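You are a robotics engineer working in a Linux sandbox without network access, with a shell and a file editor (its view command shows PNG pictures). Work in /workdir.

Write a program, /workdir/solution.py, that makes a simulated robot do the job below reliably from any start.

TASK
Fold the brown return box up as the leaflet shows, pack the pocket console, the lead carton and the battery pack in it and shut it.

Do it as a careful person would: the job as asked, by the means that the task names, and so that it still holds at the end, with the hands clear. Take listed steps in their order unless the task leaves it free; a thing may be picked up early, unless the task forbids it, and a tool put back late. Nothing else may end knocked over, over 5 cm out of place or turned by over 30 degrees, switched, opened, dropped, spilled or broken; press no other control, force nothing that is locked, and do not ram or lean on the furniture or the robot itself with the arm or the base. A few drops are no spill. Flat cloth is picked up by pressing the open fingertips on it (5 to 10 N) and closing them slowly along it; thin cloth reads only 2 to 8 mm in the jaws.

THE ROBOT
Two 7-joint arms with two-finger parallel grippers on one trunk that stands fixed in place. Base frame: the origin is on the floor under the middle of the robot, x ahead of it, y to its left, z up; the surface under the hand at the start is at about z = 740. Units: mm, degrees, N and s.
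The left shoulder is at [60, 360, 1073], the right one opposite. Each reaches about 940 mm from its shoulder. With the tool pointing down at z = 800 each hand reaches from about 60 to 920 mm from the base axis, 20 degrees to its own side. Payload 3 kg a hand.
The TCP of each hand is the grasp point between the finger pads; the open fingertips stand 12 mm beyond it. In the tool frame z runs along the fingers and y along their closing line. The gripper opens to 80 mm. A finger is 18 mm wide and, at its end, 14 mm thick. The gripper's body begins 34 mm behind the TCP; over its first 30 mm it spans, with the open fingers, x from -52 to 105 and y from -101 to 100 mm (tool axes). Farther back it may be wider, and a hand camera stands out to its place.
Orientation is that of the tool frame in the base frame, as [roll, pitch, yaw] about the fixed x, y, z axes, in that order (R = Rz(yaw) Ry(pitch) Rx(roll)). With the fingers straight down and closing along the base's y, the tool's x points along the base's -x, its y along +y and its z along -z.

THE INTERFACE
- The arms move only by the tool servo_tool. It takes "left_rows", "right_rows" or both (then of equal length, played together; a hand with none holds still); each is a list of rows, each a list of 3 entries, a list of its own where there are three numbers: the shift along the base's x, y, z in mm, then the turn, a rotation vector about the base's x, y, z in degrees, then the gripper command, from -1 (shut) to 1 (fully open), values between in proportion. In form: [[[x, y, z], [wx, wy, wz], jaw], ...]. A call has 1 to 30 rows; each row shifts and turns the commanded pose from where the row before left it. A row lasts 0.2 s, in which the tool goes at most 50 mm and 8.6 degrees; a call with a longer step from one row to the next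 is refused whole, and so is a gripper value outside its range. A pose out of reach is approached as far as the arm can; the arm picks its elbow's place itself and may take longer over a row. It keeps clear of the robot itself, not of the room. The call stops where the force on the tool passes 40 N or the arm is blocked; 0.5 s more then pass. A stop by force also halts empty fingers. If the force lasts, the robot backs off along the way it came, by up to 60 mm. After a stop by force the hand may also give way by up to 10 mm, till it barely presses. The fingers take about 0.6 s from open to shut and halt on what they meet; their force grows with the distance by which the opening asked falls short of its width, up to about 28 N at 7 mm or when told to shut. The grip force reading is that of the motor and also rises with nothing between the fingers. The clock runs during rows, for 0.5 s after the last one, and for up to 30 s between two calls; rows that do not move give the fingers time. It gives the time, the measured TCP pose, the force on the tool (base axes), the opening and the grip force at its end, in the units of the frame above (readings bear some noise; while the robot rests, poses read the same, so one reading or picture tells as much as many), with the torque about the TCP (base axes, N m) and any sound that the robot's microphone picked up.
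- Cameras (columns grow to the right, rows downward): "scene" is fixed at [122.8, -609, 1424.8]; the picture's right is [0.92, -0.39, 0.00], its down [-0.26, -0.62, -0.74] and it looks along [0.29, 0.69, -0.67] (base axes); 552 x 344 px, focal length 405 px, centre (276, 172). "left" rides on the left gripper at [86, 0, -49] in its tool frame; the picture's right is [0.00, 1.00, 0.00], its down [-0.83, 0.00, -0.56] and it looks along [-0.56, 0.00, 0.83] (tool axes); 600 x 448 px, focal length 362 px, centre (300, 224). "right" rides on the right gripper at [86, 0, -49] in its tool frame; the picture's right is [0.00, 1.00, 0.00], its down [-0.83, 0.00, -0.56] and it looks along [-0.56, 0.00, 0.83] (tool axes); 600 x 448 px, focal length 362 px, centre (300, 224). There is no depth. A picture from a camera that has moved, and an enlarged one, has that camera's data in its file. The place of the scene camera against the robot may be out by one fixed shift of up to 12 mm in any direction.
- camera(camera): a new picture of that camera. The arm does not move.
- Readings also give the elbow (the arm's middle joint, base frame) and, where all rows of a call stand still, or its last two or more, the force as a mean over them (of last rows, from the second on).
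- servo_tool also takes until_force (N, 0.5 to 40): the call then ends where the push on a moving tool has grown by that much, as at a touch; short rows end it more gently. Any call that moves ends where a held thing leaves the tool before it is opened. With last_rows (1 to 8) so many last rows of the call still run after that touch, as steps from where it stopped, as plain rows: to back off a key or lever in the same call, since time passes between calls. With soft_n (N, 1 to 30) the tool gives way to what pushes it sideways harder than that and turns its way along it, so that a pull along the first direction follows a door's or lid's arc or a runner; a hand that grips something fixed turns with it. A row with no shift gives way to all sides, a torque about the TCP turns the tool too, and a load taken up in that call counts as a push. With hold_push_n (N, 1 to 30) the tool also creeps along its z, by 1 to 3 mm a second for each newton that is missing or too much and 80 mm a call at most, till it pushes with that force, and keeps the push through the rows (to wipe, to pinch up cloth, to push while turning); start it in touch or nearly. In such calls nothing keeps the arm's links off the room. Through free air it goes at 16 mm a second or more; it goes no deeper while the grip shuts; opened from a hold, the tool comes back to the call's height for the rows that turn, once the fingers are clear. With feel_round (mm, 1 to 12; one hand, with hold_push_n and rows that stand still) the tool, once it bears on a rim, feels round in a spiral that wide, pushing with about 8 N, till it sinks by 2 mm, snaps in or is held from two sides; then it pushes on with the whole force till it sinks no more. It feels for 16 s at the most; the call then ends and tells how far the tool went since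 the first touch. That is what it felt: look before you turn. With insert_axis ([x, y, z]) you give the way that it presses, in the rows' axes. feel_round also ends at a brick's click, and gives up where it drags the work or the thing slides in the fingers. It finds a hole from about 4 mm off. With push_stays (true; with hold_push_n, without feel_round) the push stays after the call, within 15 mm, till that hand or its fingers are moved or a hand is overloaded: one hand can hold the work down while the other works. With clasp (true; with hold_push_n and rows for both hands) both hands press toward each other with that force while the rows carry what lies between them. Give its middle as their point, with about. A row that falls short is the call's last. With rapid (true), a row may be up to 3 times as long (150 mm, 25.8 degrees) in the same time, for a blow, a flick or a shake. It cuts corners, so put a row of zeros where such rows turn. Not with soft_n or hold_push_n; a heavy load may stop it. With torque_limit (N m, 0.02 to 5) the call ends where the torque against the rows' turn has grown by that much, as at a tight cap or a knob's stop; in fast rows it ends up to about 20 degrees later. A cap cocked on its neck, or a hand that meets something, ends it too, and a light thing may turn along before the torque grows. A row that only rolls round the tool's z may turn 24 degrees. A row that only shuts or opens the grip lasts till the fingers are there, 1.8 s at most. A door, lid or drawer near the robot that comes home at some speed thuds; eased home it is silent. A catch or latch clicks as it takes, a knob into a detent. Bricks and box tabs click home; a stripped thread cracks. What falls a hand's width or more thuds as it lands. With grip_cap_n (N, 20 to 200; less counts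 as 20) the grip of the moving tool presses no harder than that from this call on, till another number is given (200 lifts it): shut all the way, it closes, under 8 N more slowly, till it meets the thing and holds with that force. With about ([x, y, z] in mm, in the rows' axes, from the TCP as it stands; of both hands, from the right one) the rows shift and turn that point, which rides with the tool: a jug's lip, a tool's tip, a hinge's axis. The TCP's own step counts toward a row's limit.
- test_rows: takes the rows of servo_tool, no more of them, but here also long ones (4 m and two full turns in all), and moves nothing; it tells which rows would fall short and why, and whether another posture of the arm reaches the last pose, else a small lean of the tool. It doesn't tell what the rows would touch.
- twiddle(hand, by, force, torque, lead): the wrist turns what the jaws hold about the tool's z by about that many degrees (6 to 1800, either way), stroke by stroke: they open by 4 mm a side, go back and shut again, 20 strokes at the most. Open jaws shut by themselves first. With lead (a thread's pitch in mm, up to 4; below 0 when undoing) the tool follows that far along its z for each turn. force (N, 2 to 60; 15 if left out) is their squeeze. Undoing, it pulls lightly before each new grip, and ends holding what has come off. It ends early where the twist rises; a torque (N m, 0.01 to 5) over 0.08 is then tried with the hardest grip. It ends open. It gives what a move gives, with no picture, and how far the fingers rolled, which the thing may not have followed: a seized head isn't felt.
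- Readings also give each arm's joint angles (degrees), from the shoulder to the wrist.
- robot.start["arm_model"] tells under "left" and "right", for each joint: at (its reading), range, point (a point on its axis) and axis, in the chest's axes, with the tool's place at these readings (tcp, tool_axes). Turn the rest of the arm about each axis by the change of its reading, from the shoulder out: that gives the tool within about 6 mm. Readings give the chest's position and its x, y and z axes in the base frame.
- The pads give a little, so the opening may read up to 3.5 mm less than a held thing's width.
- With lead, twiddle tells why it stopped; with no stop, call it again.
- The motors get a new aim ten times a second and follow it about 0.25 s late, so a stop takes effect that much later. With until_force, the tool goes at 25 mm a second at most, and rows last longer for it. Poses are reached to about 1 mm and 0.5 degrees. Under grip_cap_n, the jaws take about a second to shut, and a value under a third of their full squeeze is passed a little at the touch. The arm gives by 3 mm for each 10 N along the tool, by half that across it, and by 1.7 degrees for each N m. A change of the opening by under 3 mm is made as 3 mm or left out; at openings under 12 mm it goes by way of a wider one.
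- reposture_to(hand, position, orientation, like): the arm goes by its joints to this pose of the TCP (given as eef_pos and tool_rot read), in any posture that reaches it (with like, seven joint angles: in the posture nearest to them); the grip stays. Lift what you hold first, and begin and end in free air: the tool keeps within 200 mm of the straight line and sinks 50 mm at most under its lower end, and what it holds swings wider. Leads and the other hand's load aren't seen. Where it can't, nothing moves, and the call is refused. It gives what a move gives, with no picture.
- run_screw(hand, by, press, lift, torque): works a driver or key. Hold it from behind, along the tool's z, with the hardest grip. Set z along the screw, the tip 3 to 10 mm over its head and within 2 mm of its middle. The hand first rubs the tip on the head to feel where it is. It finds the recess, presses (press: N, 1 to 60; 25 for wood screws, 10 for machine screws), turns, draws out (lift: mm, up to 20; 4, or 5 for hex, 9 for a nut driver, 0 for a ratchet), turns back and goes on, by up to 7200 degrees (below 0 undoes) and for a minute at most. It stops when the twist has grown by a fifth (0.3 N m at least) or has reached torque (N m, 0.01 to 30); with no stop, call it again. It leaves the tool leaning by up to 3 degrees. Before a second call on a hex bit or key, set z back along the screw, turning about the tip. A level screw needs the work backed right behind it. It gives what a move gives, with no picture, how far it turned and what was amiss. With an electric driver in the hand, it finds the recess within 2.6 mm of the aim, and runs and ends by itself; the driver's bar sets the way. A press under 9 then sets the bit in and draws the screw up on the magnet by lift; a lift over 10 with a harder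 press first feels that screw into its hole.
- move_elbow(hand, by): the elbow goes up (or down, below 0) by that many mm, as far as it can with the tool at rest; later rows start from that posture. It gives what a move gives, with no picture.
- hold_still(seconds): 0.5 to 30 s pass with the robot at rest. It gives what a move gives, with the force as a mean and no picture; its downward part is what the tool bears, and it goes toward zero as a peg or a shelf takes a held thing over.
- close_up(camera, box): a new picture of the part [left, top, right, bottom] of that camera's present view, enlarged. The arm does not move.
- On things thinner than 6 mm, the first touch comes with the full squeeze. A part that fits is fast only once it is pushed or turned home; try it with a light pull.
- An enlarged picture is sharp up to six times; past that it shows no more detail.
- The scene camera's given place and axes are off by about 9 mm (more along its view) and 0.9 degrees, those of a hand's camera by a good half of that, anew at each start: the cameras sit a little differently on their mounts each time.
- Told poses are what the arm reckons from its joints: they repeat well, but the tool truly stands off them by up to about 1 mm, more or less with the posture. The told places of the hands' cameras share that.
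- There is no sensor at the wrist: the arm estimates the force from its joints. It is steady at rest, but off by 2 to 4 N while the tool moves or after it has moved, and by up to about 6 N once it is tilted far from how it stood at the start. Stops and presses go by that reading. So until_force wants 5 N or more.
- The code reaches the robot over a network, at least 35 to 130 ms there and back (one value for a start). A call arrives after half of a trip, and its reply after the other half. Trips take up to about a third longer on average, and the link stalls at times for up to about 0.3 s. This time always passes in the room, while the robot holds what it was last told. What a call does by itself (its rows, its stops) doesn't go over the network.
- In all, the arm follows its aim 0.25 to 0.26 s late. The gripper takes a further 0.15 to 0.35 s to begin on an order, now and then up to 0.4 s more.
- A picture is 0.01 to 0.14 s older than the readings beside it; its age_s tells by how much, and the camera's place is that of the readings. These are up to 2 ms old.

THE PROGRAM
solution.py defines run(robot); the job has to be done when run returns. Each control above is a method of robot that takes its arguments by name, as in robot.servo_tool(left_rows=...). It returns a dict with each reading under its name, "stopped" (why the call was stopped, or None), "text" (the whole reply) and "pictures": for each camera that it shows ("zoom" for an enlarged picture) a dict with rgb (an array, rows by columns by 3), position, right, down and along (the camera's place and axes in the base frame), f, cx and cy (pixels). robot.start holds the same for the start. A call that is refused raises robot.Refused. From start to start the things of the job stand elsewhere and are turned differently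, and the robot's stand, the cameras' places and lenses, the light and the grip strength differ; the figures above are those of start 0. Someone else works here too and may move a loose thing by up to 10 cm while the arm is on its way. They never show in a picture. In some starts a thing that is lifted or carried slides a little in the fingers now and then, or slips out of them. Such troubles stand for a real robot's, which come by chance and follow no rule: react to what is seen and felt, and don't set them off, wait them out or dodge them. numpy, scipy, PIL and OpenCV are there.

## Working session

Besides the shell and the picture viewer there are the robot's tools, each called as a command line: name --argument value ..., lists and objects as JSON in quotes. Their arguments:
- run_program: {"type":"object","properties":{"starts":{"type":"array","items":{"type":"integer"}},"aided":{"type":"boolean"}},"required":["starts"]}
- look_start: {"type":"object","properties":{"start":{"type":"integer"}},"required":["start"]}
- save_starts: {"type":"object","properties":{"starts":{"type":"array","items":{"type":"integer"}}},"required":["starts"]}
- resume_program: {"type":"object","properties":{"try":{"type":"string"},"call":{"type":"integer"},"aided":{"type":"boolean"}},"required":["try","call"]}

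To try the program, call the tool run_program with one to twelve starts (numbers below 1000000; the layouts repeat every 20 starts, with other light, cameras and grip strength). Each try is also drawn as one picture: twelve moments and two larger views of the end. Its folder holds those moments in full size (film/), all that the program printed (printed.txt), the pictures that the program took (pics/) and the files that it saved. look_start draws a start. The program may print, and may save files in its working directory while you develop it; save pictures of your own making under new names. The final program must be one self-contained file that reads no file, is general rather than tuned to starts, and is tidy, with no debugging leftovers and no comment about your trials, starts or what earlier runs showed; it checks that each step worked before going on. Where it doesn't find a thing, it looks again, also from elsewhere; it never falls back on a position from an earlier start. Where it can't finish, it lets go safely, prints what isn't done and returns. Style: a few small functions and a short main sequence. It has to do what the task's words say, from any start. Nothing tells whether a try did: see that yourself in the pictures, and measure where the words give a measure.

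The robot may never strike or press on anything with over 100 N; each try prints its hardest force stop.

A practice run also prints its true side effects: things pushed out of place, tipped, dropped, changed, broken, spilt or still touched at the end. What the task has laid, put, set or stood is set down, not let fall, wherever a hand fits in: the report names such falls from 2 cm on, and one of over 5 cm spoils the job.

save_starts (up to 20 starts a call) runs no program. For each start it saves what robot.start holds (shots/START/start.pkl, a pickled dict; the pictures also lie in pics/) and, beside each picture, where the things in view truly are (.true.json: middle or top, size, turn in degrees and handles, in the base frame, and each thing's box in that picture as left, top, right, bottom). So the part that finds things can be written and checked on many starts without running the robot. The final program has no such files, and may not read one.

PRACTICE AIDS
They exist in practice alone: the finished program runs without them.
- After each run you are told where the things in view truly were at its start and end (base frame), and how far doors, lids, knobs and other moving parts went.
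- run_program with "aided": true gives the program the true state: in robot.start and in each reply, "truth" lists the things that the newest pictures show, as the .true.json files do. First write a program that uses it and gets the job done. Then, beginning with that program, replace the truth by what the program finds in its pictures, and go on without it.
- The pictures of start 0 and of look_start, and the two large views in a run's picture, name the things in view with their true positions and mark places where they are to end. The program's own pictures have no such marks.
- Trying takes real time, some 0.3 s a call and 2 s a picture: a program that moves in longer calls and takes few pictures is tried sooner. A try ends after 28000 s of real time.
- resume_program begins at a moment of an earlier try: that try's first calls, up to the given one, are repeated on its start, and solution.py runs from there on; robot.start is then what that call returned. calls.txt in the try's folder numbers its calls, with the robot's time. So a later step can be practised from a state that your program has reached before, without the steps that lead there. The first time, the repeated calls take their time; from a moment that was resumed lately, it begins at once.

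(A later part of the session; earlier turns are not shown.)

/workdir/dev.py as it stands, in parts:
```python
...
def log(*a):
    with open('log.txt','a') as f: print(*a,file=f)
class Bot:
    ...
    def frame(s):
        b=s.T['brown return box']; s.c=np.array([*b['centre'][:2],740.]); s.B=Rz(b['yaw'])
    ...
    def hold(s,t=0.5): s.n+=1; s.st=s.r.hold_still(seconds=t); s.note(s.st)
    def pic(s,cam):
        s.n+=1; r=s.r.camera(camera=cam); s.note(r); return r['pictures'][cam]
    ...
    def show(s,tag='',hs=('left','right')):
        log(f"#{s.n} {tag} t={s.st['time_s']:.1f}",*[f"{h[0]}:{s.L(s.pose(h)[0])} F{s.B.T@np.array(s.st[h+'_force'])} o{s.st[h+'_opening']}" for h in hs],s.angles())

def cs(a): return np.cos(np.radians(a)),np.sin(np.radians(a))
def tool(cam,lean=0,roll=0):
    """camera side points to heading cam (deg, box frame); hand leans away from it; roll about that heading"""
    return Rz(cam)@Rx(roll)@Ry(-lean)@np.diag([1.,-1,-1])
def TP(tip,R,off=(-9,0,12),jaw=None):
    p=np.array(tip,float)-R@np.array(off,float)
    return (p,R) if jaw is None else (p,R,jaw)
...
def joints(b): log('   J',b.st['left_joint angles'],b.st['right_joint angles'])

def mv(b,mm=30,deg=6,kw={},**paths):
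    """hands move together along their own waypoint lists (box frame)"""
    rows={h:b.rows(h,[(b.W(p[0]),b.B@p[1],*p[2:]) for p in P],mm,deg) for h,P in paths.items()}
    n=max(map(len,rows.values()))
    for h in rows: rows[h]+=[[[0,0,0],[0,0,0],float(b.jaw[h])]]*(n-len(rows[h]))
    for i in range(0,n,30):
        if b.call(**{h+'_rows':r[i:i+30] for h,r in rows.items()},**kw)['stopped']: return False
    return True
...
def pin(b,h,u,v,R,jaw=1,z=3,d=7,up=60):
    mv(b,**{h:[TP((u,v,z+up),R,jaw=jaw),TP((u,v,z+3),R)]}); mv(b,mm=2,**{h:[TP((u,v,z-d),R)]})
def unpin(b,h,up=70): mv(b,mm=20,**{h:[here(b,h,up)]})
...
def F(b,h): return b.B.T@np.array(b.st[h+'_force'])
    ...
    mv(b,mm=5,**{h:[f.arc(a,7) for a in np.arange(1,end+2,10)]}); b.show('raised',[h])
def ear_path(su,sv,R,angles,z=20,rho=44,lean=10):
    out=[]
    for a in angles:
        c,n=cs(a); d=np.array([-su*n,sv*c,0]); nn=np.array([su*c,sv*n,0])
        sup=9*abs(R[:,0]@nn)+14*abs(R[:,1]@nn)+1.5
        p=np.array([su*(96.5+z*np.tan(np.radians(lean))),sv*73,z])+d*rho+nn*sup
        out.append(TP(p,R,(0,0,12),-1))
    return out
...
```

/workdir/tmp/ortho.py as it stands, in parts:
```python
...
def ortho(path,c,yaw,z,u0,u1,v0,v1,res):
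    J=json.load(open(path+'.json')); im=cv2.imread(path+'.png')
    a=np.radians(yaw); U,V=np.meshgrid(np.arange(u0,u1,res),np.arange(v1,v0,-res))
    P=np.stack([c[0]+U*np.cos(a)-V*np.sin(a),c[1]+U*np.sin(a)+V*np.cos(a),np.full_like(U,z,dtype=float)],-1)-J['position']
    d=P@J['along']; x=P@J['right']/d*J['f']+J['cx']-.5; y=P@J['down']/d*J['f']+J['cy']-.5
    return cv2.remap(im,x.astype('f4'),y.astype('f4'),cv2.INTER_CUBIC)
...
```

resume_program --try "runs/018_start5" --call 50 --aided true

```text
start 5: the program ran to its end; ended at 86 s after 7 calls; force stops 1, the hardest at 43 N; side effects: parcel roll is still touched; parcel right back ear is still touched; picture: runs/019_start5/film.png
truly, at the start (base frame, mm): brown return box middle [469.0, 63.0, 741.0], turned -12.0 degrees; pocket console middle [431.0, -269.0, 757.0], turned -72.0 degrees; brown return box inside top [469.0, 65.0, 743.0], turned -12.0 degrees; lead carton middle [518.0, -245.0, 758.0], turned -79.0 degrees; battery pack middle [600.0, -223.0, 756.0], turned -69.0 degrees; order board middle [508.0, -248.0, 744.0], turned -75.0 degrees; brown return box front wall middle [448.0, -37.0, 741.0], turned to -0.0 degrees (shut 90.0, open 0.0); brown return box back wall middle [491.0, 163.0, 741.0], turned to -0.0 degrees (shut 90.0, open 0.0); brown return box right side middle [589.0, 38.0, 741.0], turned to 0.0 degrees (shut 90.0, open 0.0); brown return box wall top middle [442.0, -65.0, 741.0], turned to -0.0 degrees (shut 90.0, open 0.0); brown return box left side middle [350.0, 89.0, 741.0], turned to 0.0 degrees (shut 90.0, open 0.0); brown return box right front ear middle [567.0, -62.0, 741.0], turned to -0.0 degrees (shut 90.0, open 0.0); brown return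 box right back ear middle [610.0, 137.0, 741.0], turned to 0.0 degrees (shut 90.0, open 0.0); brown return box inner wall middle [436.0, -93.0, 741.0], turned to -0.0 degrees (shut 90.0, open 0.0); brown return box left front ear middle [328.0, -11.0, 741.0], turned to -0.0 degrees (shut 90.0, open 0.0); brown return box left back ear middle [371.0, 188.0, 741.0], turned to 0.0 degrees (shut 90.0, open 0.0)
truly, at the end (base frame, mm): brown return box middle [423.0, 36.0, 742.0], turned -5.0 degrees; brown return box inside top [424.0, 38.0, 743.0], turned -5.0 degrees; battery pack middle [600.0, -223.0, 756.0], turned -69.0 degrees; brown return box right back ear middle [521.0, 128.0, 768.0], turned to 17.9 degrees (shut 90.0, open 0.0); brown return box wall top middle [412.0, -95.0, 742.0], turned to -0.0 degrees (shut 90.0, open 0.0); brown return box front wall middle [415.0, -66.0, 742.0], turned to 0.2 degrees (shut 90.0, open 0.0); brown return box inner wall middle [410.0, -123.0, 742.0], turned to 0.2 degrees (shut 90.0, open 0.0); brown return box right front ear middle [513.0, -75.0, 767.0], turned to -1.4 degrees (shut 90.0, open 0.0); brown return box right lid wing middle [552.0, 228.0, 742.0], turned to 0.1 degrees (shut 90.0, open 0.0); brown return box back wall middle [432.0, 138.0, 742.0], turned to -0.8 degrees (shut 90.0, open 0.0); brown return box right side middle [521.0, 28.0, 767.0], turned to 85.9 degrees (shut 90.0, open 0.0); brown return box left front ear middle [313.0, -57.0, 766.0], turned to -1.2 degrees (shut 90.0, open 0.0); brown return box lid middle [440.0, 235.0, 741.0], turned to 0.6 degrees (shut 90.0, open 0.0); order board middle [508.0, -248.0, 744.0], turned -75.0 degrees; brown return box left side middle [322.0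, 45.0, 767.0], turned to 78.9 degrees (shut 90.0, open 0.0); brown return box left back ear middle [330.0, 146.0, 767.0], turned to -1.3 degrees (shut 90.0, open 0.0)
truly, parts that move: brown return box front wall turns from 90 (shut) to 0 (open) degrees: -0 at the start, -0 to 2.1 on the way, 0.2 at the end; brown return box back wall turns from 90 (shut) to 0 (open) degrees: -0 at the start, -8.5 to -0 on the way, -0.8 at the end; brown return box right side turns from 90 (shut) to 0 (open) degrees: 0 at the start, 0 to 135.6 on the way, 85.9 at the end; brown return box wall top turns from 90 (shut) to 0 (open) degrees: -0 at the start, -0 to -0 on the way, -0 at the end; brown return box left side turns from 90 (shut) to 0 (open) degrees: 0 at the start, 0 to 136 on the way, 78.9 at the end; brown return box right front ear turns from 90 (shut) to 0 (open) degrees: -0 at the start, -1.6 to -0 on the way, -1.4 at the end; brown return box right back ear turns from 90 (shut) to 0 (open) degrees: 0 at the start, -1.6 to 36.8 on the way, 17.9 at the end; brown return box inner wall turns from 90 (shut) to 0 (open) degrees: -0 at the start, -0 to 0.2 on the way, 0.2 at the end
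```

```bash
cd /workdir && ./l; ./pm 12 3 0.9
```

```text
/workdir/runs/019_start5
#0 start t=72.5 l:[135.1   6.2 126.1] F[-0.2  0.6 -1.3] o0.0 r:[-134.6  -11.9  125.5] F[1.4 1.1 1.8] o0.0 sL=80 sR=79 efL=-1 efR=-1 ebL=-1 ebR=-1 | [469.0, 65.0, 742.0] y-11.0 t0
#6 ear90 t=84.8 l:[57.1 94.5 34.8] F[ 3.3 13.2  5.9] o0.0 sR=103 efL=-1 efR=-1 ebR=37 fw=2 bw=-8 lid=6 | [443.0, 51.0, 744.0] y-6.0 t2
  TXT stopped in row 3 (right hand): the force on the tool passed its limit at 43 N (the readings are from after the stop); the commanded pose is now the measured one
#7 STOPPED t=86.2 l:[55.3 85.1 34.9] F[-0.4 -0.7  1. ] o0.0 r:[  -0.2 -163.7   17.9] F[0.7 0.3 3.4] o80.1 sR=87 efL=-1 efR=-1 ebR=18 bw=-1 lid=1 | [424.0, 36.0, 742.0] y-5.0 t0
```

View /workdir/runs/019_start5/film.png

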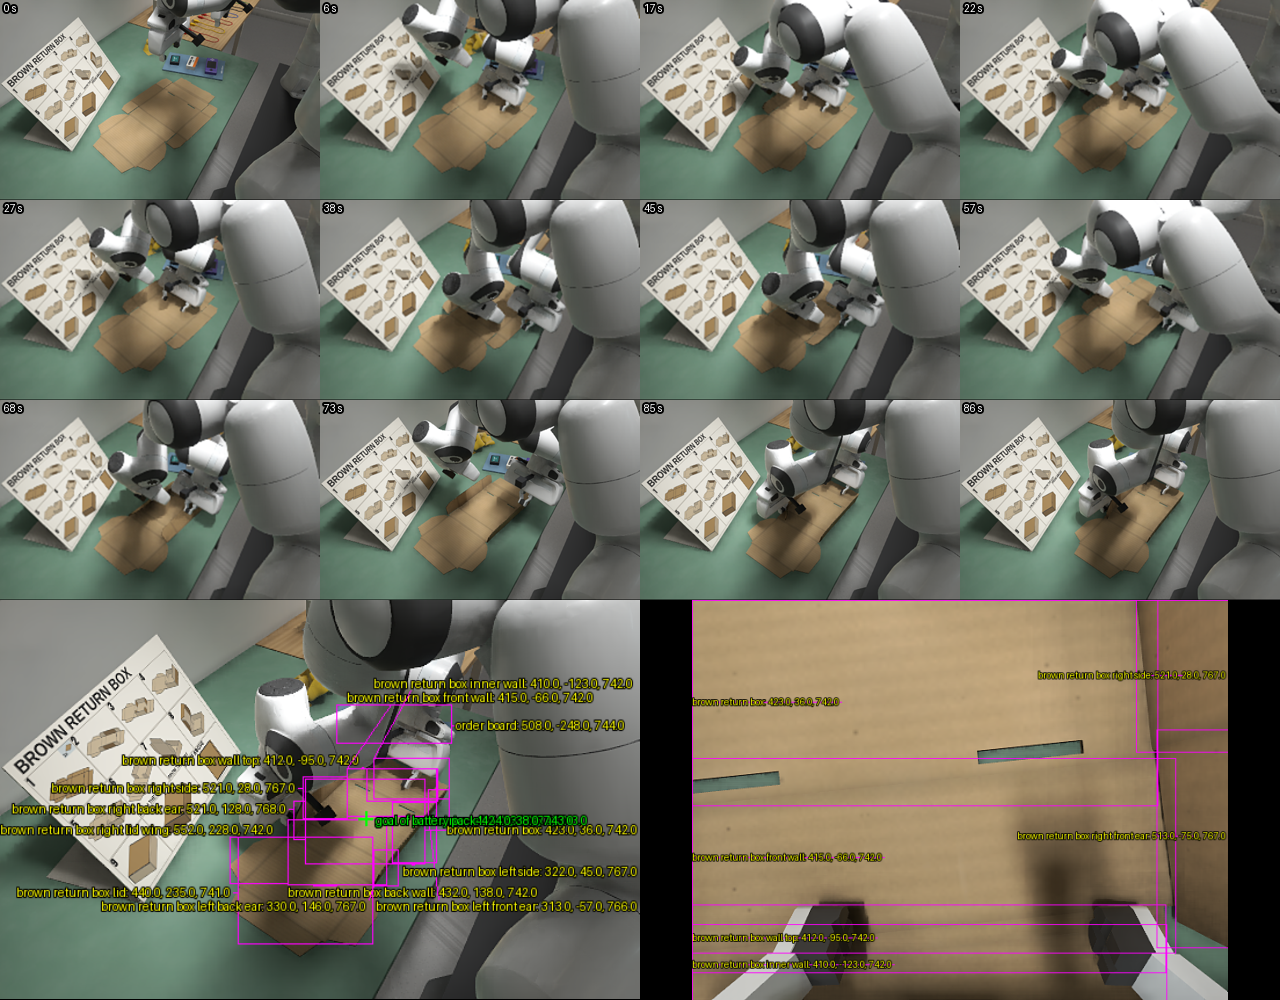

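```bash
cd /workdir && cat > tmp/lay2.py <<'EOF'
import json,numpy as np,cv2,sys,glob
sys.path.insert(0,'tmp'); from ortho import ortho
tiles=[]
for s in range(20):
    T={}
    for f in glob.glob(f'shots/{s}/pics/*.true.json'):
        for t in json.load(open(f))['things']: T[t['name']]=t
    res=4; acc=None
    for cam in ('scene','left','right'):
        p=f'shots/{s}/pics/000_{cam}'
        o=ortho(p,(0,0),-90,740,-800,600,100,1100,res)
        J=json.load(open(p+'.json'))
        U,V=np.meshgrid(np.arange(-800,600,res),np.arange(1100,100,-res))
        d=(np.stack([V,-U,V*0+740],-1)-J['position'])@J['along']; o[d<=0]=0
        h=cv2.cvtColor(o,cv2.COLOR_BGR2HSV); g=(h[...,0]>35)&(h[...,0]<90)&(h[...,1]>35)
        if acc is None: acc=o; G=g
        else: m=(g&~G)|(acc.sum(-1)==0); acc[m]=o[m]; G|=g
    px=lambda x,y:(int((-y+800)/res),int((1100-x)/res))
    for x in range(200,1100,100): cv2.line(acc,px(x,800),px(x,770),(255,255,255))
    for y in range(-500,800,100): cv2.line(acc,px(100,y),px(130 if y else 170,y),(255,255,255))
    out=[s]
    for n in ('order board','box leaflet','brown return box'):
        if n in T:
            t=T[n]; a=np.radians(t['yaw']); R=np.array([[np.cos(a),-np.sin(a)],[np.sin(a),np.cos(a)]])
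            c=np.array(t['centre'][:2])+np.array([[1,1],[1,-1],[-1,-1],[-1,1]])*np.array(t['size'][:2])/2@R.T
            cv2.polylines(acc,[np.array([px(*q) for q in c])],True,(255,0,255))
            out.append(f"{n[-6:]} x{c[:,0].min():.0f}..{c[:,0].max():.0f} y{c[:,1].min():.0f}..{c[:,1].max():.0f}")
    G=cv2.morphologyEx(G.astype('u1'),cv2.MORPH_OPEN,np.ones((5,5)))>0
    out.append(f"green x>{np.percentile(V[G],.3):.0f} y<{np.percentile(-U[G],99.8):.0f}")
    print(*out,sep=' | '); cv2.putText(acc,str(s),(5,20),0,.6,(0,255,255),2); tiles.append(acc)
cv2.imwrite('tmp/m.png',np.vstack([np.hstack(tiles[i:i+4]) for i in range(0,20,4)]))
EOF
python3 tmp/lay2.py
```

```text
0 |  board x280..484 y-362..-56 | eaflet x672..866 y-130..290 | rn box x305..527 y28..220 | green x>256 y<760
1 |  board x486..690 y-497..-191 | rn box x336..536 y-45..117 | green x>280 y<708
2 |  board x503..681 y-292..2 | rn box x470..704 y99..345 | green x>384 y<797
3 |  board x522..808 y-309..5 | rn box x517..721 y161..327 | green x>440 y<800
4 |  board x344..574 y-281..31 | rn box x353..585 y153..361 | green x>232 y<796
5 |  board x353..663 y-357..-139 | rn box x359..579 y-32..158 | green x>256 y<600
6 |  board x320..520 y-491..-187 | eaflet x742..1006 y-188..260 | rn box x390..594 y-80..86 | green x>312 y<688
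7 |  board x420..722 y-298..-102 | rn box x457..677 y131..321 | green x>404 y<796
8 |  board x471..663 y-269..31 | eaflet x696..984 y25..479 | rn box x301..531 y84..286 | green x>252 y<800
9 |  board x422..652 y-326..-14 | rn box x324..548 y60..256 | green x>292 y<800
10 |  board x368..684 y-445..-161 | rn box x397..635 y-33..183 | green x>292 y<672
11 |  board x482..800 y-305..-45 | rn box x424..662 y103..321 | green x>404 y<792
12 |  board x285..603 y-357..-91 | eaflet x635..961 y-163..297 | rn box x371..607 y27..239 | green x>256 y<800
13 | rn box x358..564 y165..335 | green x>264 y<796
14 |  board x474..624 y-490..-210 | eaflet x624..838 y-84..346 | rn box x324..566 y-43..181 | green x>268 y<800
15 |  board x378..694 y-308..-64 | eaflet x748..942 y20..440 | rn box x421..655 y39..249 | green x>300 y<800
16 |  board x445..605 y-375..-89 | eaflet x657..953 y-59..397 | rn box x355..593 y73..289 | green x>240 y<764
17 |  board x280..594 y-416..-128 | rn box x366..580 y8..190 | green x>240 y<736
18 |  board x445..761 y-341..-63 | rn box x434..638 y122..288 | green x>420 y<800
19 |  board x339..655 y-261..-13 | rn box x391..633 y82..306 | green x>304 y<764
```

View /workdir/tmp/m.png

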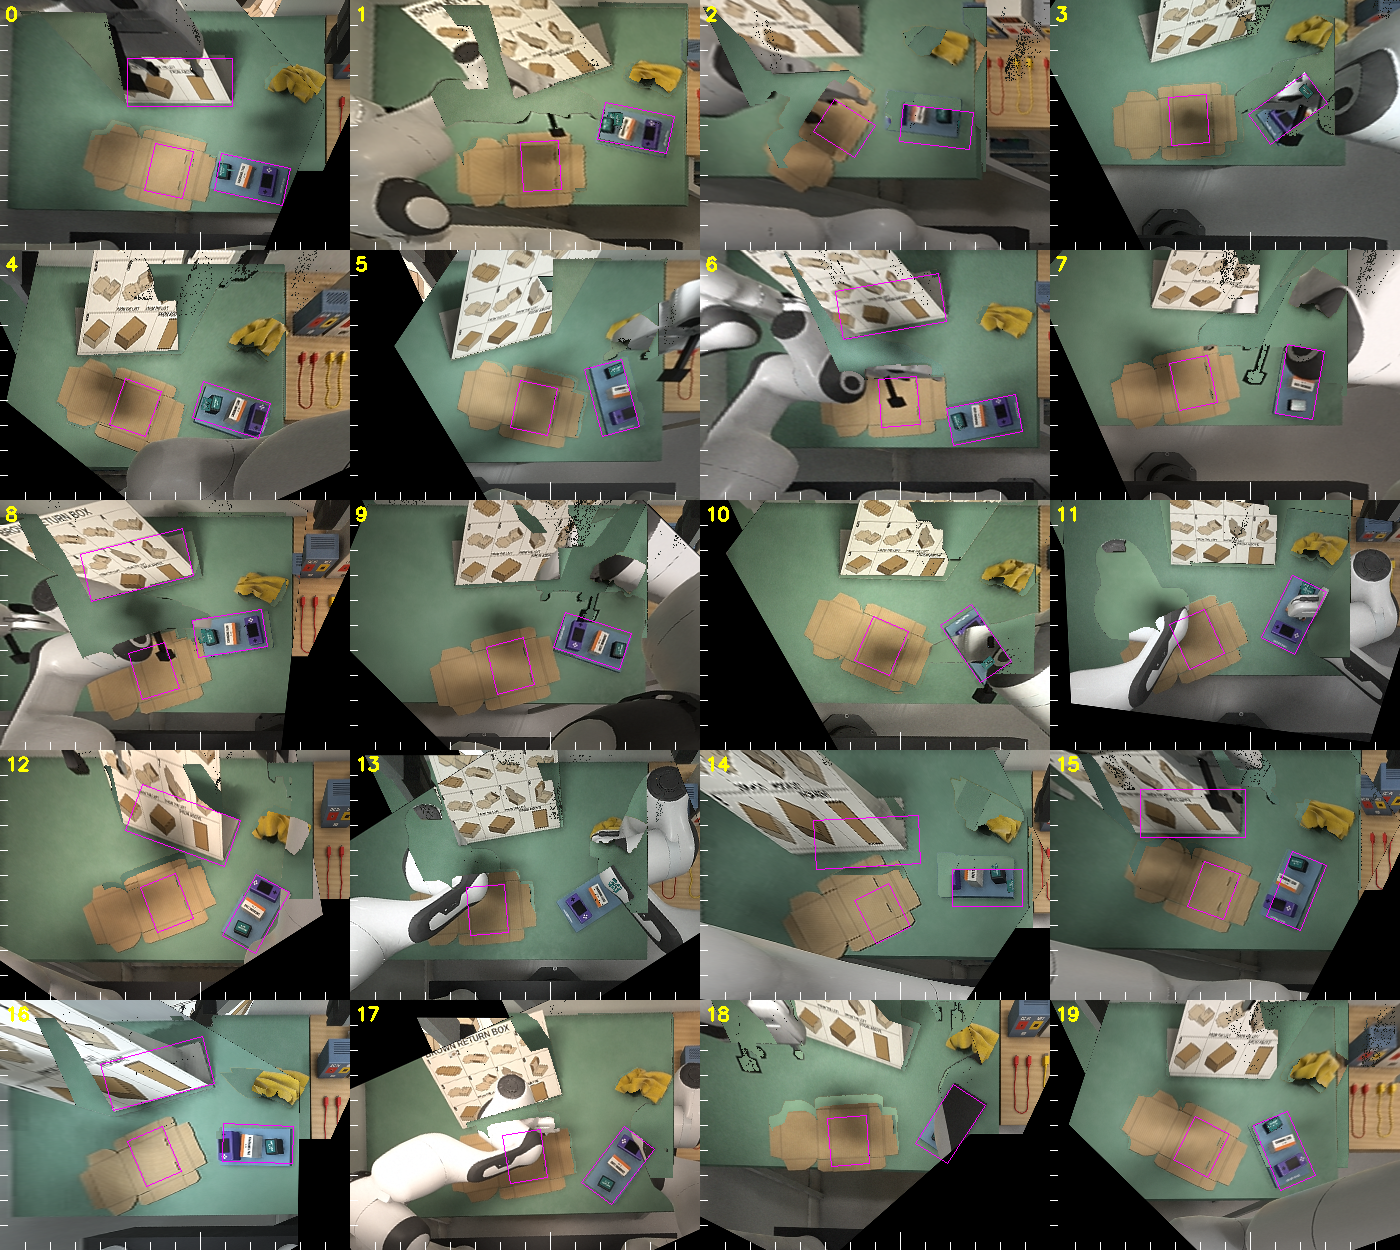

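```bash
cd /workdir && python3 - <<'EOF'
s=open('dev.py').read()
s=s[:s.index('def ear_path(')]
s+='''def ear_pose(su,sv,a,jaw,dz=0,lean=10):
    c,n=cs(lean); out=np.array([su*c,0,-n]); up=np.array([su*n,0,c]); c,n=cs(a)
    d=c*np.array([0,sv,0])-n*out; x=su*d
    return np.array([su*96.5,sv*73,1.5])+up*(36.5+dz)+d*45,np.column_stack([x,np.cross(-up,x),-up]),jaw
def ear(b,h,su,sv,peak,wait=0,cam='scene'):
    E=lambda a,j,dz=0:ear_pose(su,sv,a,j,dz)
    mv(b,deg=8,**{h:[E(0,-.1,60),E(0,-.1)]}); joints(b)
    mv(b,**{h:[E(0,-1)]}); b.show('grip')
    mv(b,deg=8,**{h:[E(a,-1) for a in np.arange(15,91,15)]}); b.pic(cam); b.show('ear90',[h])
    mv(b,deg=8,**{h:[E(a,-1) for a in np.linspace(105,peak,4)]})
    if wait: b.hold(wait)
    b.pic(cam); b.show(f'ear{peak}'); joints(b); log(b.st[h+'_ft_torque'])
    mv(b,deg=8,**{h:[E(a,-1) for a in np.linspace(peak,80,6)]})
    mv(b,**{h:[E(80,-.4)]}); mv(b,**{h:[E(80,-.4,60)]}); b.pic(cam); b.show('rest',[h])
'''
open('dev.py','w').write(s)
EOF
cat > solution.py <<'EOF'
import sys; sys.path.insert(0,'/workdir')
from dev import *
def run(robot):
    b=Bot(robot); b.frame(); b.show('start')
    RL,RR,V=tool(-90,35),tool(90,35),tool(180)
    mv(b,right=[TP((0,-160,110),RR)],left=[TP((100,100,150),V)]); pin(b,'right',0,-160,RR,d=6)
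    ear(b,'left',1,1,150);  mv(b,left=[TP((-60,100,110),V)]); ear(b,'left',-1,1,150,3)
    mv(b,left=[TP((0,200,110),RL)]); unpin(b,'right',100); pin(b,'left',0,200,RL,d=6)
    ear(b,'right',-1,-1,140,6); mv(b,right=[TP((60,-100,110),V)]); ear(b,'right',1,-1,150,6)
    log(time.time()-b.t0)
EOF
```

```text
(no output)
```

resume_program --try "runs/018_start5" --call 50 --aided true

```text
start 5: the program ran to its end; ended at 177 s after 52 calls; force stops 0; side effects: parcel lid is still touched; picture: runs/020_start5/film.png
truly, at the start (base frame, mm): brown return box middle [469.0, 63.0, 741.0], turned -12.0 degrees; pocket console middle [431.0, -269.0, 757.0], turned -72.0 degrees; brown return box inside top [469.0, 65.0, 743.0], turned -12.0 degrees; lead carton middle [518.0, -245.0, 758.0], turned -79.0 degrees; battery pack middle [600.0, -223.0, 756.0], turned -69.0 degrees; order board middle [508.0, -248.0, 744.0], turned -75.0 degrees; brown return box front wall middle [448.0, -37.0, 741.0], turned to -0.0 degrees (shut 90.0, open 0.0); brown return box back wall middle [491.0, 163.0, 741.0], turned to -0.0 degrees (shut 90.0, open 0.0); brown return box right side middle [589.0, 38.0, 741.0], turned to 0.0 degrees (shut 90.0, open 0.0); brown return box wall top middle [442.0, -65.0, 741.0], turned to -0.0 degrees (shut 90.0, open 0.0); brown return box left side middle [350.0, 89.0, 741.0], turned to 0.0 degrees (shut 90.0, open 0.0); brown return box right front ear middle [567.0, -62.0, 741.0], turned to -0.0 degrees (shut 90.0, open 0.0); brown return box right back ear middle [610.0, 137.0, 741.0], turned to 0.0 degrees (shut 90.0, open 0.0); brown return box inner wall middle [436.0, -93.0, 741.0], turned to -0.0 degrees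 (shut 90.0, open 0.0); brown return box left front ear middle [328.0, -11.0, 741.0], turned to -0.0 degrees (shut 90.0, open 0.0); brown return box left back ear middle [371.0, 188.0, 741.0], turned to 0.0 degrees (shut 90.0, open 0.0)
truly, at the end (base frame, mm): brown return box middle [470.0, 65.0, 742.0], turned -11.0 degrees; pocket console middle [431.0, -269.0, 757.0], turned -72.0 degrees; brown return box inside top [470.0, 67.0, 743.0], turned -11.0 degrees; lead carton middle [518.0, -245.0, 758.0], turned -79.0 degrees; battery pack middle [600.0, -223.0, 756.0], turned -69.0 degrees; brown return box lid middle [507.0, 261.0, 741.0], turned to 0.4 degrees (shut 90.0, open 0.0); brown return box right front ear middle [526.0, -25.0, 772.0], turned to 80.1 degrees (shut 90.0, open 0.0); brown return box lid flap middle [524.0, 352.0, 741.0], turned to 0.0 degrees (shut 90.0, open 0.0); brown return box back wall middle [489.0, 166.0, 742.0], turned to -0.5 degrees (shut 90.0, open 0.0); brown return box left lid wing middle [398.0, 285.0, 741.0], turned to 0.0 degrees (shut 90.0, open 0.0); brown return box right side middle [569.0, 46.0, 767.0], turned to 79.7 degrees (shut 90.0, open 0.0); brown return box front wall middle [450.0, -35.0, 742.0], turned to 0.5 degrees (shut 90.0, open 0.0); brown return box wall top middle [445.0, -64.0, 742.0], turned to 0.1 degrees (shut 90.0, open 0.0); brown return box right back ear middle [557.0, 130.0, 772.0], turned to 76.5 degrees (shut 90.0, open 0.0); brown return box left back ear middle [412.0, 155.0, 772.0], turned to 80.4 degrees (shut 90.0, open 0.0); brown return box inner wall middle [440.0, -92.0, 742.0], turned to 0.1 degrees (shut 90.0, open 0.0)
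truly, parts that move: brown return box front wall turns from 90 (shut) to 0 (open) degrees: -0 at the start, -0.5 to 0.5 on the way, 0.5 at the end; brown return box back wall turns from 90 (shut) to 0 (open) degrees: -0 at the start, -0.9 to 0.1 on the way, -0.5 at the end; brown return box right side turns from 90 (shut) to 0 (open) degrees: 0 at the start, 0 to 80.5 on the way, 79.7 at the end; brown return box wall top turns from 90 (shut) to 0 (open) degrees: -0 at the start, -0.1 to 0.1 on the way, 0.1 at the end; brown return box left side turns from 90 (shut) to 0 (open) degrees: 0 at the start, 0 to 79.9 on the way, 79.8 at the end; brown return box right front ear turns from 90 (shut) to 0 (open) degrees: -0 at the start, -1.4 to 148.7 on the way, 80.1 at the end; brown return box right back ear turns from 90 (shut) to 0 (open) degrees: 0 at the start, -1.4 to 146.1 on the way, 76.5 at the end; brown return box inner wall turns from 90 (shut) to 0 (open) degrees: -0 at the start, -0 to 0.3 on the way, 0.1 at the end
```

```bash
cd /workdir && ./l 260; ./pm 12 3 0.9
```

```text
/workdir/runs/020_start5
#0 start t=72.5 l:[135.1   6.2 126.1] F[-0.2  0.6 -1.3] o0.0 r:[-134.6  -11.9  125.5] F[1.4 1.1 1.8] o0.0 sL=80 sR=79 efL=-1 efR=-1 ebL=-1 ebR=-1 | [469.0, 65.0, 742.0] y-11.0 t0
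   J [4.1, 36.8, 15.9, 113.6, -12.4, 41.5, -73.1] [9.4, 29.3, 23.7, 136.1, 112.5, 16.7, 18.9]
#5 grip t=84.4 l:[102.8 118.5  36.3] F[ 0.9 -0.4  0.9] o2.8 r:[  -0.1 -159.8   17.5] F[-1.6 -0.4 20.7] o80.1 sL=80 sR=80 efL=-1 efR=-1 | [469.0, 65.0, 742.0] y-11.0 t0
#7 ear90 t=87.5 l:[58.6 73.3 44.3] F[0.9 3.4 1.6] o2.8 sL=80 sR=80 efL=-1 efR=-1 ebL=-1 ebR=90 | [469.0, 65.0, 742.0] y-11.0 t0
#9 ear150 t=89.8 l:[79.5 36.  41.2] F[-3.   6.4  5.2] o3.4 r:[  -0.  -159.7   17.5] F[-1.4 -0.3 20.7] o80.1 sL=80 sR=78 efL=-1 efR=-1 ebL=-1 ebR=146 | [469.0, 65.0, 741.0] y-11.0 t0
   J [38.4, 35.0, -9.9, 114.4, 13.2, 41.8, 67.0] [9.4, 29.3, 23.7, 136.1, 112.4, 16.7, 18.9]
[-0.19, 0.02, -0.76]
#13 rest t=95.4 l:[ 69.1  80.6 103.5] F[-1.   0.3 -1.2] o23.8 sL=80 sR=80 efL=-1 efR=-1 ebL=-1 ebR=77 | [469.0, 65.0, 742.0] y-11.0 t0
   J [101.0, 35.1, -54.2, 152.9, 98.2, 21.2, 35.7] [9.4, 29.2, 23.7, 136.1, 112.5, 16.7, 18.9]
#16 grip t=104.5 l:[-103.2  118.1   37. ] F[ 0.5 -0.  -0.5] o2.8 r:[  -0.  -159.7   17.4] F[-1.7 -0.1 20.3] o80.1 sL=80 sR=80 efL=-1 efR=-1 ebR=77 | [469.0, 65.0, 742.0] y-11.0 t0
#18 ear90 t=107.6 l:[-58.5  72.8  44.7] F[ 1.6 -0.1  1.5] o2.8 sL=80 sR=80 efL=-1 efR=-1 ebL=90 ebR=77 | [469.0, 65.0, 742.0] y-11.0 t0
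#21 ear150 t=113.7 l:[-79.5  34.3  41.8] F[ 4.2 -1.   2.1] o3.4 r:[   0.  -159.4   17.5] F[-1.7  0.6 20.2] o80.1 sL=78 sR=80 efR=-1 ebL=147 ebR=76 | [469.0, 65.0, 742.0] y-11.0 t0
   J [106.4, 37.5, -52.7, 146.5, 86.1, 20.9, -92.9] [9.4, 29.3, 23.7, 136.1, 112.4, 16.7, 18.9]
[0.05, -0.09, 0.55]
#25 rest t=119.2 l:[-69.9  80.6 104. ] F[-1.2 -0.2  0.3] o23.8 sL=79 sR=80 efL=-1 efR=-1 ebL=80 ebR=76 | [469.0, 65.0, 742.0] y-11.0 t0
   J [58.0, 46.6, -53.6, 131.5, 86.5, 71.1, 19.5] [126.4, 49.5, -59.5, 142.6, 78.9, 31.5, 102.4]
#31 grip t=134.3 l:[  0.2 200.3  17.7] F[-6.1 -1.7 19.8] o79.8 r:[-103.1 -118.3   37.4] F[1.1 0.4 2. ] o2.8 sL=79 sR=80 efL=-1 efR=-1 ebL=80 ebR=76 | [469.0, 65.0, 742.0] y-11.0 t0
#33 ear90 t=137.5 r:[-59.2 -73.8  45.4] F[-3.3 -4.2  1.8] o2.8 sL=80 efL=90 efR=-1 ebL=80 ebR=76 | [470.0, 65.0, 742.0] y-11.0 t0
#36 ear140 t=146.6 l:[  0.7 201.1  17.7] F[-3.7  0.3 18.8] o79.8 r:[-74.9 -39.9  42.5] F[-0.7 -5.3  1.4] o2.8 sL=80 sR=80 efL=140 ebL=80 ebR=76 | [470.0, 66.0, 742.0] y-11.0 t0
   J [57.9, 46.7, -53.6, 131.4, 86.5, 71.1, 19.5] [108.0, 42.7, -48.0, 130.9, 53.9, 25.5, -21.0]
[-0.11, -0.03, 0.17]
#40 rest t=152.4 r:[-70.4 -80.7 103.9] F[-1.8  0.3  0.7] o23.8 sL=80 efL=80 efR=-1 ebL=80 ebR=76 | [470.0, 66.0, 742.0] y-11.0 t0
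   J [57.9, 46.6, -53.6, 131.4, 86.4, 71.1, 19.5] [67.8, 43.6, -39.3, 113.3, 46.8, 48.8, -80.7]
#43 grip t=159.3 l:[  0.6 201.2  17.7] F[-3.7  0.4 18.8] o79.8 r:[ 102.2 -119.    38.1] F[ 2.9 -1.2  3.1] o2.8 sR=80 efL=80 ebL=80 ebR=76 | [469.0, 66.0, 742.0] y-11.0 t0
#45 ear90 t=162.3 r:[ 57.3 -72.8  45.9] F[-3.   2.7  4.8] o2.8 sR=80 efL=80 efR=90 ebL=80 ebR=76 bw=-1 lid=1 | [469.0, 66.0, 742.0] y-11.0 t0
#48 ear150 t=171.4 l:[  0.8 200.8  17.7] F[-2.8 -0.7 18.8] o80.1 r:[ 79.1 -33.7  41.9] F[-3.3  3.4  2.8] o2.8 sR=79 efL=80 efR=149 ebL=80 ebR=76 | [469.0, 65.0, 742.0] y-11.0 t0
   J [57.8, 46.6, -53.5, 131.3, 86.3, 71.2, 19.4] [83.5, 58.6, -54.3, 102.0, 62.3, 63.5, 71.2]
[-0.2, -0.17, 0.43]
#52 rest t=176.9 r:[ 68.8 -82.2 105.4] F[-0.1  0.3  0.1] o23.8 sR=80 efR=80 ebL=80 ebR=76 | [470.0, 65.0, 742.0] y-11.0 t0
176.17260599136353
```

```bash
cd /workdir && cat > solution.py <<'EOF'
import sys; sys.path.insert(0,'/workdir')
from dev import *
def run(robot):
    b=Bot(robot); b.frame(); b.show('start')
    H=tool(180,12,18); W=36; J=W/40-1
    def A(v,z,roll,u=0): return TP((u,v,z),tool(180,0,-roll),(0,W/2+14,12),J)
    def B(v,z,roll,w=W,u=0): return TP((u,v,z),tool(180,0,-roll),(0,-w/2,12),w/40-1)
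    b.cmd['left']=(b.cmd['left'][0]-[0,0,7],b.cmd['left'][1]); unpin(b,'left',90)
    mv(b,right=[A(-196,90,0)],left=[TP((-5,50,90),H,(-9,14,12),-1)])
    mv(b,left=[TP((-5,50,6),H,(-9,14,12))],right=[A(-196,5,0)]); mv(b,mm=2,left=[TP((-5,50,-3),H,(-9,14,12))]); b.show('pinned'); joints(b)
    mv(b,mm=3,right=[A(-192,0,0),A(-187,0,0)]); f0=F(b,'right')[1]; d=3
    while d<13:
        mv(b,mm=3,right=[A(-183+d,0,0)]); b.show(f'preload{d}')
        if f0-F(b,'right')[1]>6: break
        d+=2
    def arc(a,r,roll=0): c,n=cs(a); return A(-76.5-r*c,r*n,roll)
    for a,r,roll in ((5,0,0),(10,1,0),(15,2,0),(20,3,0),(30,6,5),(40,9,10),(55,12,20),(70,15,25)):
        mv(b,mm=3,right=[arc(a,106.5-d-r,roll)]); b.pic('scene'); b.show(f'arc{a}',['right'])
    joints(b)
    log(time.time()-b.t0)
EOF
```

```text
(no output)
```

resume_program --try "runs/020_start5" --call 102 --aided true

```text
start 5: the program ran to its end; ended at 203 s after 22 calls; force stops 0; side effects: parcel is still touched; parcel inner is still touched; picture: runs/021_start5/film.png
truly, at the start (base frame, mm): brown return box middle [469.0, 63.0, 741.0], turned -12.0 degrees; pocket console middle [431.0, -269.0, 757.0], turned -72.0 degrees; brown return box inside top [469.0, 65.0, 743.0], turned -12.0 degrees; lead carton middle [518.0, -245.0, 758.0], turned -79.0 degrees; battery pack middle [600.0, -223.0, 756.0], turned -69.0 degrees; order board middle [508.0, -248.0, 744.0], turned -75.0 degrees; brown return box front wall middle [448.0, -37.0, 741.0], turned to -0.0 degrees (shut 90.0, open 0.0); brown return box back wall middle [491.0, 163.0, 741.0], turned to -0.0 degrees (shut 90.0, open 0.0); brown return box right side middle [589.0, 38.0, 741.0], turned to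 0.0 degrees (shut 90.0, open 0.0); brown return box wall top middle [442.0, -65.0, 741.0], turned to -0.0 degrees (shut 90.0, open 0.0); brown return box left side middle [350.0, 89.0, 741.0], turned to 0.0 degrees (shut 90.0, open 0.0); brown return box right front ear middle [567.0, -62.0, 741.0], turned to -0.0 degrees (shut 90.0, open 0.0); brown return box right back ear middle [610.0, 137.0, 741.0], turned to 0.0 degrees (shut 90.0, open 0.0); brown return box inner wall middle [436.0, -93.0, 741.0], turned to -0.0 degrees (shut 90.0, open 0.0); brown return box left front ear middle [328.0, -11.0, 741.0], turned to -0.0 degrees (shut 90.0, open 0.0); brown return box left back ear middle [371.0, 188.0, 741.0], turned to 0.0 degrees (shut 90.0, open 0.0)
truly, at the end (base frame, mm): brown return box middle [471.0, 67.0, 741.0], turned -11.0 degrees; pocket console middle [431.0, -269.0, 757.0], turned -72.0 degrees; brown return box inside top [471.0, 69.0, 743.0], turned -11.0 degrees; brown return box inner wall middle [449.0, -43.0, 802.0], turned to 11.8 degrees (shut 90.0, open 0.0); brown return box wall top middle [448.0, -49.0, 774.0], turned to 57.2 degrees (shut 90.0, open 0.0); brown return box back wall middle [490.0, 168.0, 741.0], turned to 0.0 degrees (shut 90.0, open 0.0); brown return box left back ear middle [414.0, 158.0, 772.0], turned to 80.4 degrees (shut 90.0, open 0.0); brown return box front wall middle [452.0, -29.0, 756.0], turned to 34.5 degrees (shut 90.0, open 0.0); brown return box right back ear middle [558.0, 131.0, 772.0], turned to 76.5 degrees (shut 90.0, open 0.0); brown return box left side middle [371.0, 86.0, 767.0], turned to 79.8 degrees (shut 90.0, open 0.0); brown return box right front ear middle [527.0, -24.0, 772.0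], turned to 80.1 degrees (shut 90.0, open 0.0); brown return box left front ear middle [384.0, 4.0, 772.0], turned to 79.8 degrees (shut 90.0, open 0.0); brown return box right side middle [570.0, 48.0, 767.0], turned to 79.7 degrees (shut 90.0, open 0.0); brown return box lid middle [509.0, 263.0, 741.0], turned to -0.0 degrees (shut 90.0, open 0.0); brown return box left lid wing middle [400.0, 287.0, 742.0], turned to 0.0 degrees (shut 90.0, open 0.0); order board middle [508.0, -248.0, 744.0], turned -75.0 degrees
truly, parts that move: brown return box front wall turns from 90 (shut) to 0 (open) degrees: -0 at the start, -0.5 to 34.5 on the way, 34.5 at the end; brown return box back wall turns from 90 (shut) to 0 (open) degrees: -0 at the start, -0.9 to 0.1 on the way, 0 at the end; brown return box right side turns from 90 (shut) to 0 (open) degrees: 0 at the start, 0 to 80.5 on the way, 79.7 at the end; brown return box wall top turns from 90 (shut) to 0 (open) degrees: -0 at the start, -0.1 to 57.2 on the way, 57.2 at the end; brown return box left side turns from 90 (shut) to 0 (open) degrees: 0 at the start, 0 to 79.9 on the way, 79.8 at the end; brown return box right front ear turns from 90 (shut) to 0 (open) degrees: -0 at the start, -1.4 to 148.7 on the way, 80.1 at the end; brown return box right back ear turns from 90 (shut) to 0 (open) degrees: 0 at the start, -1.4 to 146.1 on the way, 76.5 at the end; brown return box inner wall turns from 90 (shut) to 0 (open) degrees: -0 at the start, -0 to 14.4 on the way, 11.8 at the end
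```

```bash
cd /workdir && ./l 260; ./pm 8 3 0.9
```

```text
/workdir/runs/021_start5
#0 start t=177.1 l:[  0.1 200.6  17.9] F[-2.6 -0.  18.1] o80.1 r:[ 67.8 -82.  105. ] F[0.4 1.2 0.7] o23.8 sR=80 efR=80 ebL=80 ebR=76 | [470.0, 65.0, 742.0] y-11.0 t0
#4 pinned t=185.5 l:[-12.7  40.4  18.2] F[-4.4  0.4 11.2] o0.0 r:[  -0.5 -227.5   16.4] F[-2.5  0.9  1.3] o35.8 sL=80 sR=80 efL=80 efR=80 ebL=80 ebR=76 | [469.0, 65.0, 741.0] y-11.0 t0
   J [76.4, 42.0, -47.1, 128.3, 71.4, 54.9, -37.2] [90.3, 38.7, -48.9, 142.8, 73.2, 29.6, -11.2]
#6 preload3 t=188.4 l:[-12.   41.2  18.2] F[-2.6  1.9 10.5] o0.0 r:[   0.5 -213.9   11.7] F[-0.7 -8.4  1.6] o34.4 sL=80 sR=80 efL=80 efR=80 ebL=80 ebR=76 | [470.0, 66.0, 741.0] y-11.0 t0
#8 arc5 t=189.9 r:[   0.5 -212.6   20.4] F[ 0.1 -3.3  1.9] o35.0 sL=80 sR=80 efL=80 efR=80 ebL=80 fw=4 wt=2 iw=1 | [470.0, 67.0, 741.0] y-11.0 t0
#10 arc10 t=191.6 r:[   0.7 -210.9   29.4] F[-1.1 -4.5  1. ] o34.7 sL=80 sR=80 efL=80 efR=80 ebL=80 fw=6 wt=4 iw=4 | [470.0, 67.0, 741.0] y-11.0 t0
#12 arc15 t=193.0 r:[   0.8 -208.2   38. ] F[ 0.2 -6.6  1.9] o34.4 sL=80 sR=80 efL=80 efR=80 ebL=80 fw=8 wt=7 iw=6 | [470.0, 67.0, 741.0] y-11.0 t0
#14 arc20 t=194.4 r:[   0.9 -205.2   46.2] F[ 0.7 -8.2  2.3] o34.4 sL=80 sR=80 efL=80 efR=80 ebL=80 fw=10 wt=10 iw=9 | [470.0, 67.0, 741.0] y-11.0 t0
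#16 arc30 t=196.2 r:[   0.6 -196.4   57.8] F[ 0.4 -8.3  4. ] o34.4 sL=80 sR=80 efL=80 efR=80 ebL=80 fw=13 wt=17 iw=14 | [471.0, 67.0, 741.0] y-11.0 t0
#18 arc40 t=198.0 r:[   0.5 -183.8   66.9] F[ 0.8 -3.6  2.4] o35.0 sL=80 sR=80 efL=80 efR=80 ebL=80 fw=14 wt=36 iw=14 | [471.0, 68.0, 741.0] y-11.0 t0
#20 arc55 t=200.4 r:[   0.2 -163.1   74.9] F[-0.8 -1.2  1.7] o35.3 sL=80 sR=80 efL=80 efR=80 ebL=80 fw=23 wt=49 iw=13 | [471.0, 67.0, 741.0] y-11.0 t0
#22 arc70 t=202.9 r:[   0.4 -141.    80.1] F[-0.  -2.5  2.3] o35.3 sL=80 sR=80 efL=80 efR=80 ebL=80 fw=34 wt=57 iw=12 | [471.0, 67.0, 741.0] y-11.0 t0
   J [76.4, 42.1, -47.2, 128.3, 71.4, 54.7, -37.1] [87.7, 25.1, -47.9, 140.8, 93.0, 31.4, -29.5]
35.637675523757935
```

```bash
cd /workdir && cat > solution.py <<'EOF'
import sys; sys.path.insert(0,'/workdir')
from dev import *
def run(robot):
    b=Bot(robot); b.frame(); b.show('start')
    H=tool(-90,45); W=36; J=W/40-1; U=-10
    def A(v,z,roll,u=U): return TP((u,v,z),tool(180,0,-roll),(0,W/2+14,12),J)
    def B(v,z,roll,w=W,u=U): return TP((u,v,z),tool(180,0,-roll),(0,-w/2,12),w/40-1)
    b.cmd['left']=(b.cmd['left'][0]-[0,0,7],b.cmd['left'][1]); unpin(b,'left',40)
    mv(b,right=[A(-196,90,0),A(-196,5,0)],left=[TP((0,110,40),H,jaw=-.3),TP((0,62,6),H)])
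    mv(b,mm=2,left=[TP((0,62,-4),H)]); b.pic('scene'); b.show('pinned'); joints(b)
    mv(b,mm=3,right=[A(-192,0,0),A(-187,0,0)]); f0=F(b,'right')[1]; d=3
    while d<13:
        mv(b,mm=3,right=[A(-183+d,0,0)]); b.show(f'preload{d}')
        if f0-F(b,'right')[1]>6: break
        d+=2
    def arc(a,r,roll=0): c,n=cs(a); return A(-76.5-r*c,r*n,roll)
    mv(b,mm=3,right=[arc(a,106.5-d-r,roll) for a,r,roll in ((5,0,0),(10,1,0),(15,2,0),(20,3,0))]); b.pic('scene'); b.show('lift',['right'])
    for P in [arc(30,96,5),arc(40,93,10),arc(55,90,20),arc(70,87,25),A(-85,82,28),A(-60,78,30),A(-45,68,30),B(-78,37,30),B(-78,30,20),B(-78,24,10),B(-78,16,0),B(-78,16,0,24),B(-78,16,0,14)]:
        mv(b,mm=6,deg=3,right=[P]); b.pic('scene'); b.show('roll',['right'])
    mv(b,right=[(*B(-78,16,0,10)[:2],-1)]); b.pic('scene'); b.show('shut'); joints(b)
    log(time.time()-b.t0)
EOF
```

```text
(no output)
```

resume_program --try "runs/020_start5" --call 102 --aided true

```text
start 5: the program ran to its end; ended at 202 s after 23 calls; force stops 1, the hardest at 45 N; side effects: parcel is still touched; parcel roll is still touched; parcel inner is still touched; parcel right back ear is still touched; parcel left back ear is still touched; picture: runs/022_start5/film.png
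truly, at the start (base frame, mm): brown return box middle [469.0, 63.0, 741.0], turned -12.0 degrees; pocket console middle [431.0, -269.0, 757.0], turned -72.0 degrees; brown return box inside top [469.0, 65.0, 743.0], turned -12.0 degrees; lead carton middle [518.0, -245.0, 758.0], turned -79.0 degrees; battery pack middle [600.0, -223.0, 756.0], turned -69.0 degrees; order board middle [508.0, -248.0, 744.0], turned -75.0 degrees; brown return box front wall middle [448.0, -37.0, 741.0], turned to -0.0 degrees (shut 90.0, open 0.0); brown return box back wall middle [491.0, 163.0, 741.0], turned to -0.0 degrees (shut 90.0, open 0.0); brown return box right side middle [589.0, 38.0, 741.0], turned to 0.0 degrees (shut 90.0, open 0.0); brown return box wall top middle [442.0, -65.0, 741.0], turned to -0.0 degrees (shut 90.0, open 0.0); brown return box left side middle [350.0, 89.0, 741.0], turned to 0.0 degrees (shut 90.0, open 0.0); brown return box right front ear middle [567.0, -62.0, 741.0], turned to -0.0 degrees (shut 90.0, open 0.0); brown return box right back ear middle [610.0, 137.0, 741.0], turned to 0.0 degrees (shut 90.0, open 0.0); brown return box inner wall middle [436.0, -93.0, 741.0], turned to -0.0 degrees (shut 90.0, open 0.0); brown return box left front ear middle [328.0, -11.0, 741.0], turned to -0.0 degrees (shut 90.0, open 0.0); brown return box left back ear middle [371.0, 188.0, 741.0], turned to 0.0 degrees (shut 90.0, open 0.0)
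truly, at the end (base frame, mm): brown return box middle [472.0, 67.0, 741.0], turned -11.0 degrees; pocket console middle [431.0, -269.0, 757.0], turned -72.0 degrees; brown return box inside top [472.0, 69.0, 743.0], turned -11.0 degrees; battery pack middle [600.0, -223.0, 756.0], turned -69.0 degrees; brown return box inner wall middle [460.0, 5.0, 806.0], turned to 6.9 degrees (shut 90.0, open 0.0); brown return box wall top middle [455.0, -20.0, 792.0], turned to 71.1 degrees (shut 90.0, open 0.0); brown return box back wall middle [492.0, 168.0, 742.0], turned to 0.0 degrees (shut 90.0, open 0.0); brown return box front wall middle [456.0, -15.0, 766.0], turned to 73.1 degrees (shut 90.0, open 0.0); brown return box left front ear middle [386.0, 8.0, 772.0], turned to 86.3 degrees (shut 90.0, open 0.0); brown return box left back ear middle [414.0, 155.0, 772.0], turned to 86.0 degrees (shut 90.0, open 0.0); brown return box right back ear middle [558.0, 127.0, 772.0], turned to 85.5 degrees (shut 90.0, open 0.0); brown return box right front ear middle [529.0, -20.0, 772.0], turned to 87.8 degrees (shut 90.0, open 0.0); brown return box left side middle [372.0, 87.0, 767.0], turned to 78.7 degrees (shut 90.0, open 0.0); brown return box right side middle [571.0, 48.0, 767.0], turned to 79.3 degrees (shut 90.0, open 0.0); brown return box lid middle [510.0, 263.0, 742.0], turned to -0.0 degrees (shut 90.0, open 0.0); brown return box left lid wing middle [401.0, 287.0, 742.0], turned to 0.0 degrees (shut 90.0, open 0.0)
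truly, parts that move: brown return box front wall turns from 90 (shut) to 0 (open) degrees: -0 at the start, -0 to 73.4 on the way, 73.1 at the end; brown return box back wall turns from 90 (shut) to 0 (open) degrees: -0 at the start, -0.5 to -0 on the way, 0 at the end; brown return box right side turns from 90 (shut) to 0 (open) degrees: 0 at the start, 0 to 80.1 on the way, 79.3 at the end; brown return box wall top turns from 90 (shut) to 0 (open) degrees: -0 at the start, -0 to 79.1 on the way, 71.1 at the end; brown return box left side turns from 90 (shut) to 0 (open) degrees: 0 at the start, 0 to 80 on the way, 78.7 at the end; brown return box right front ear turns from 90 (shut) to 0 (open) degrees: -0 at the start, -0 to 87.9 on the way, 87.8 at the end; brown return box right back ear turns from 90 (shut) to 0 (open) degrees: 0 at the start, 0 to 86.1 on the way, 85.5 at the end; brown return box inner wall turns from 90 (shut) to 0 (open) degrees: -0 at the start, -0 to 14.7 on the way, 6.9 at the end
```

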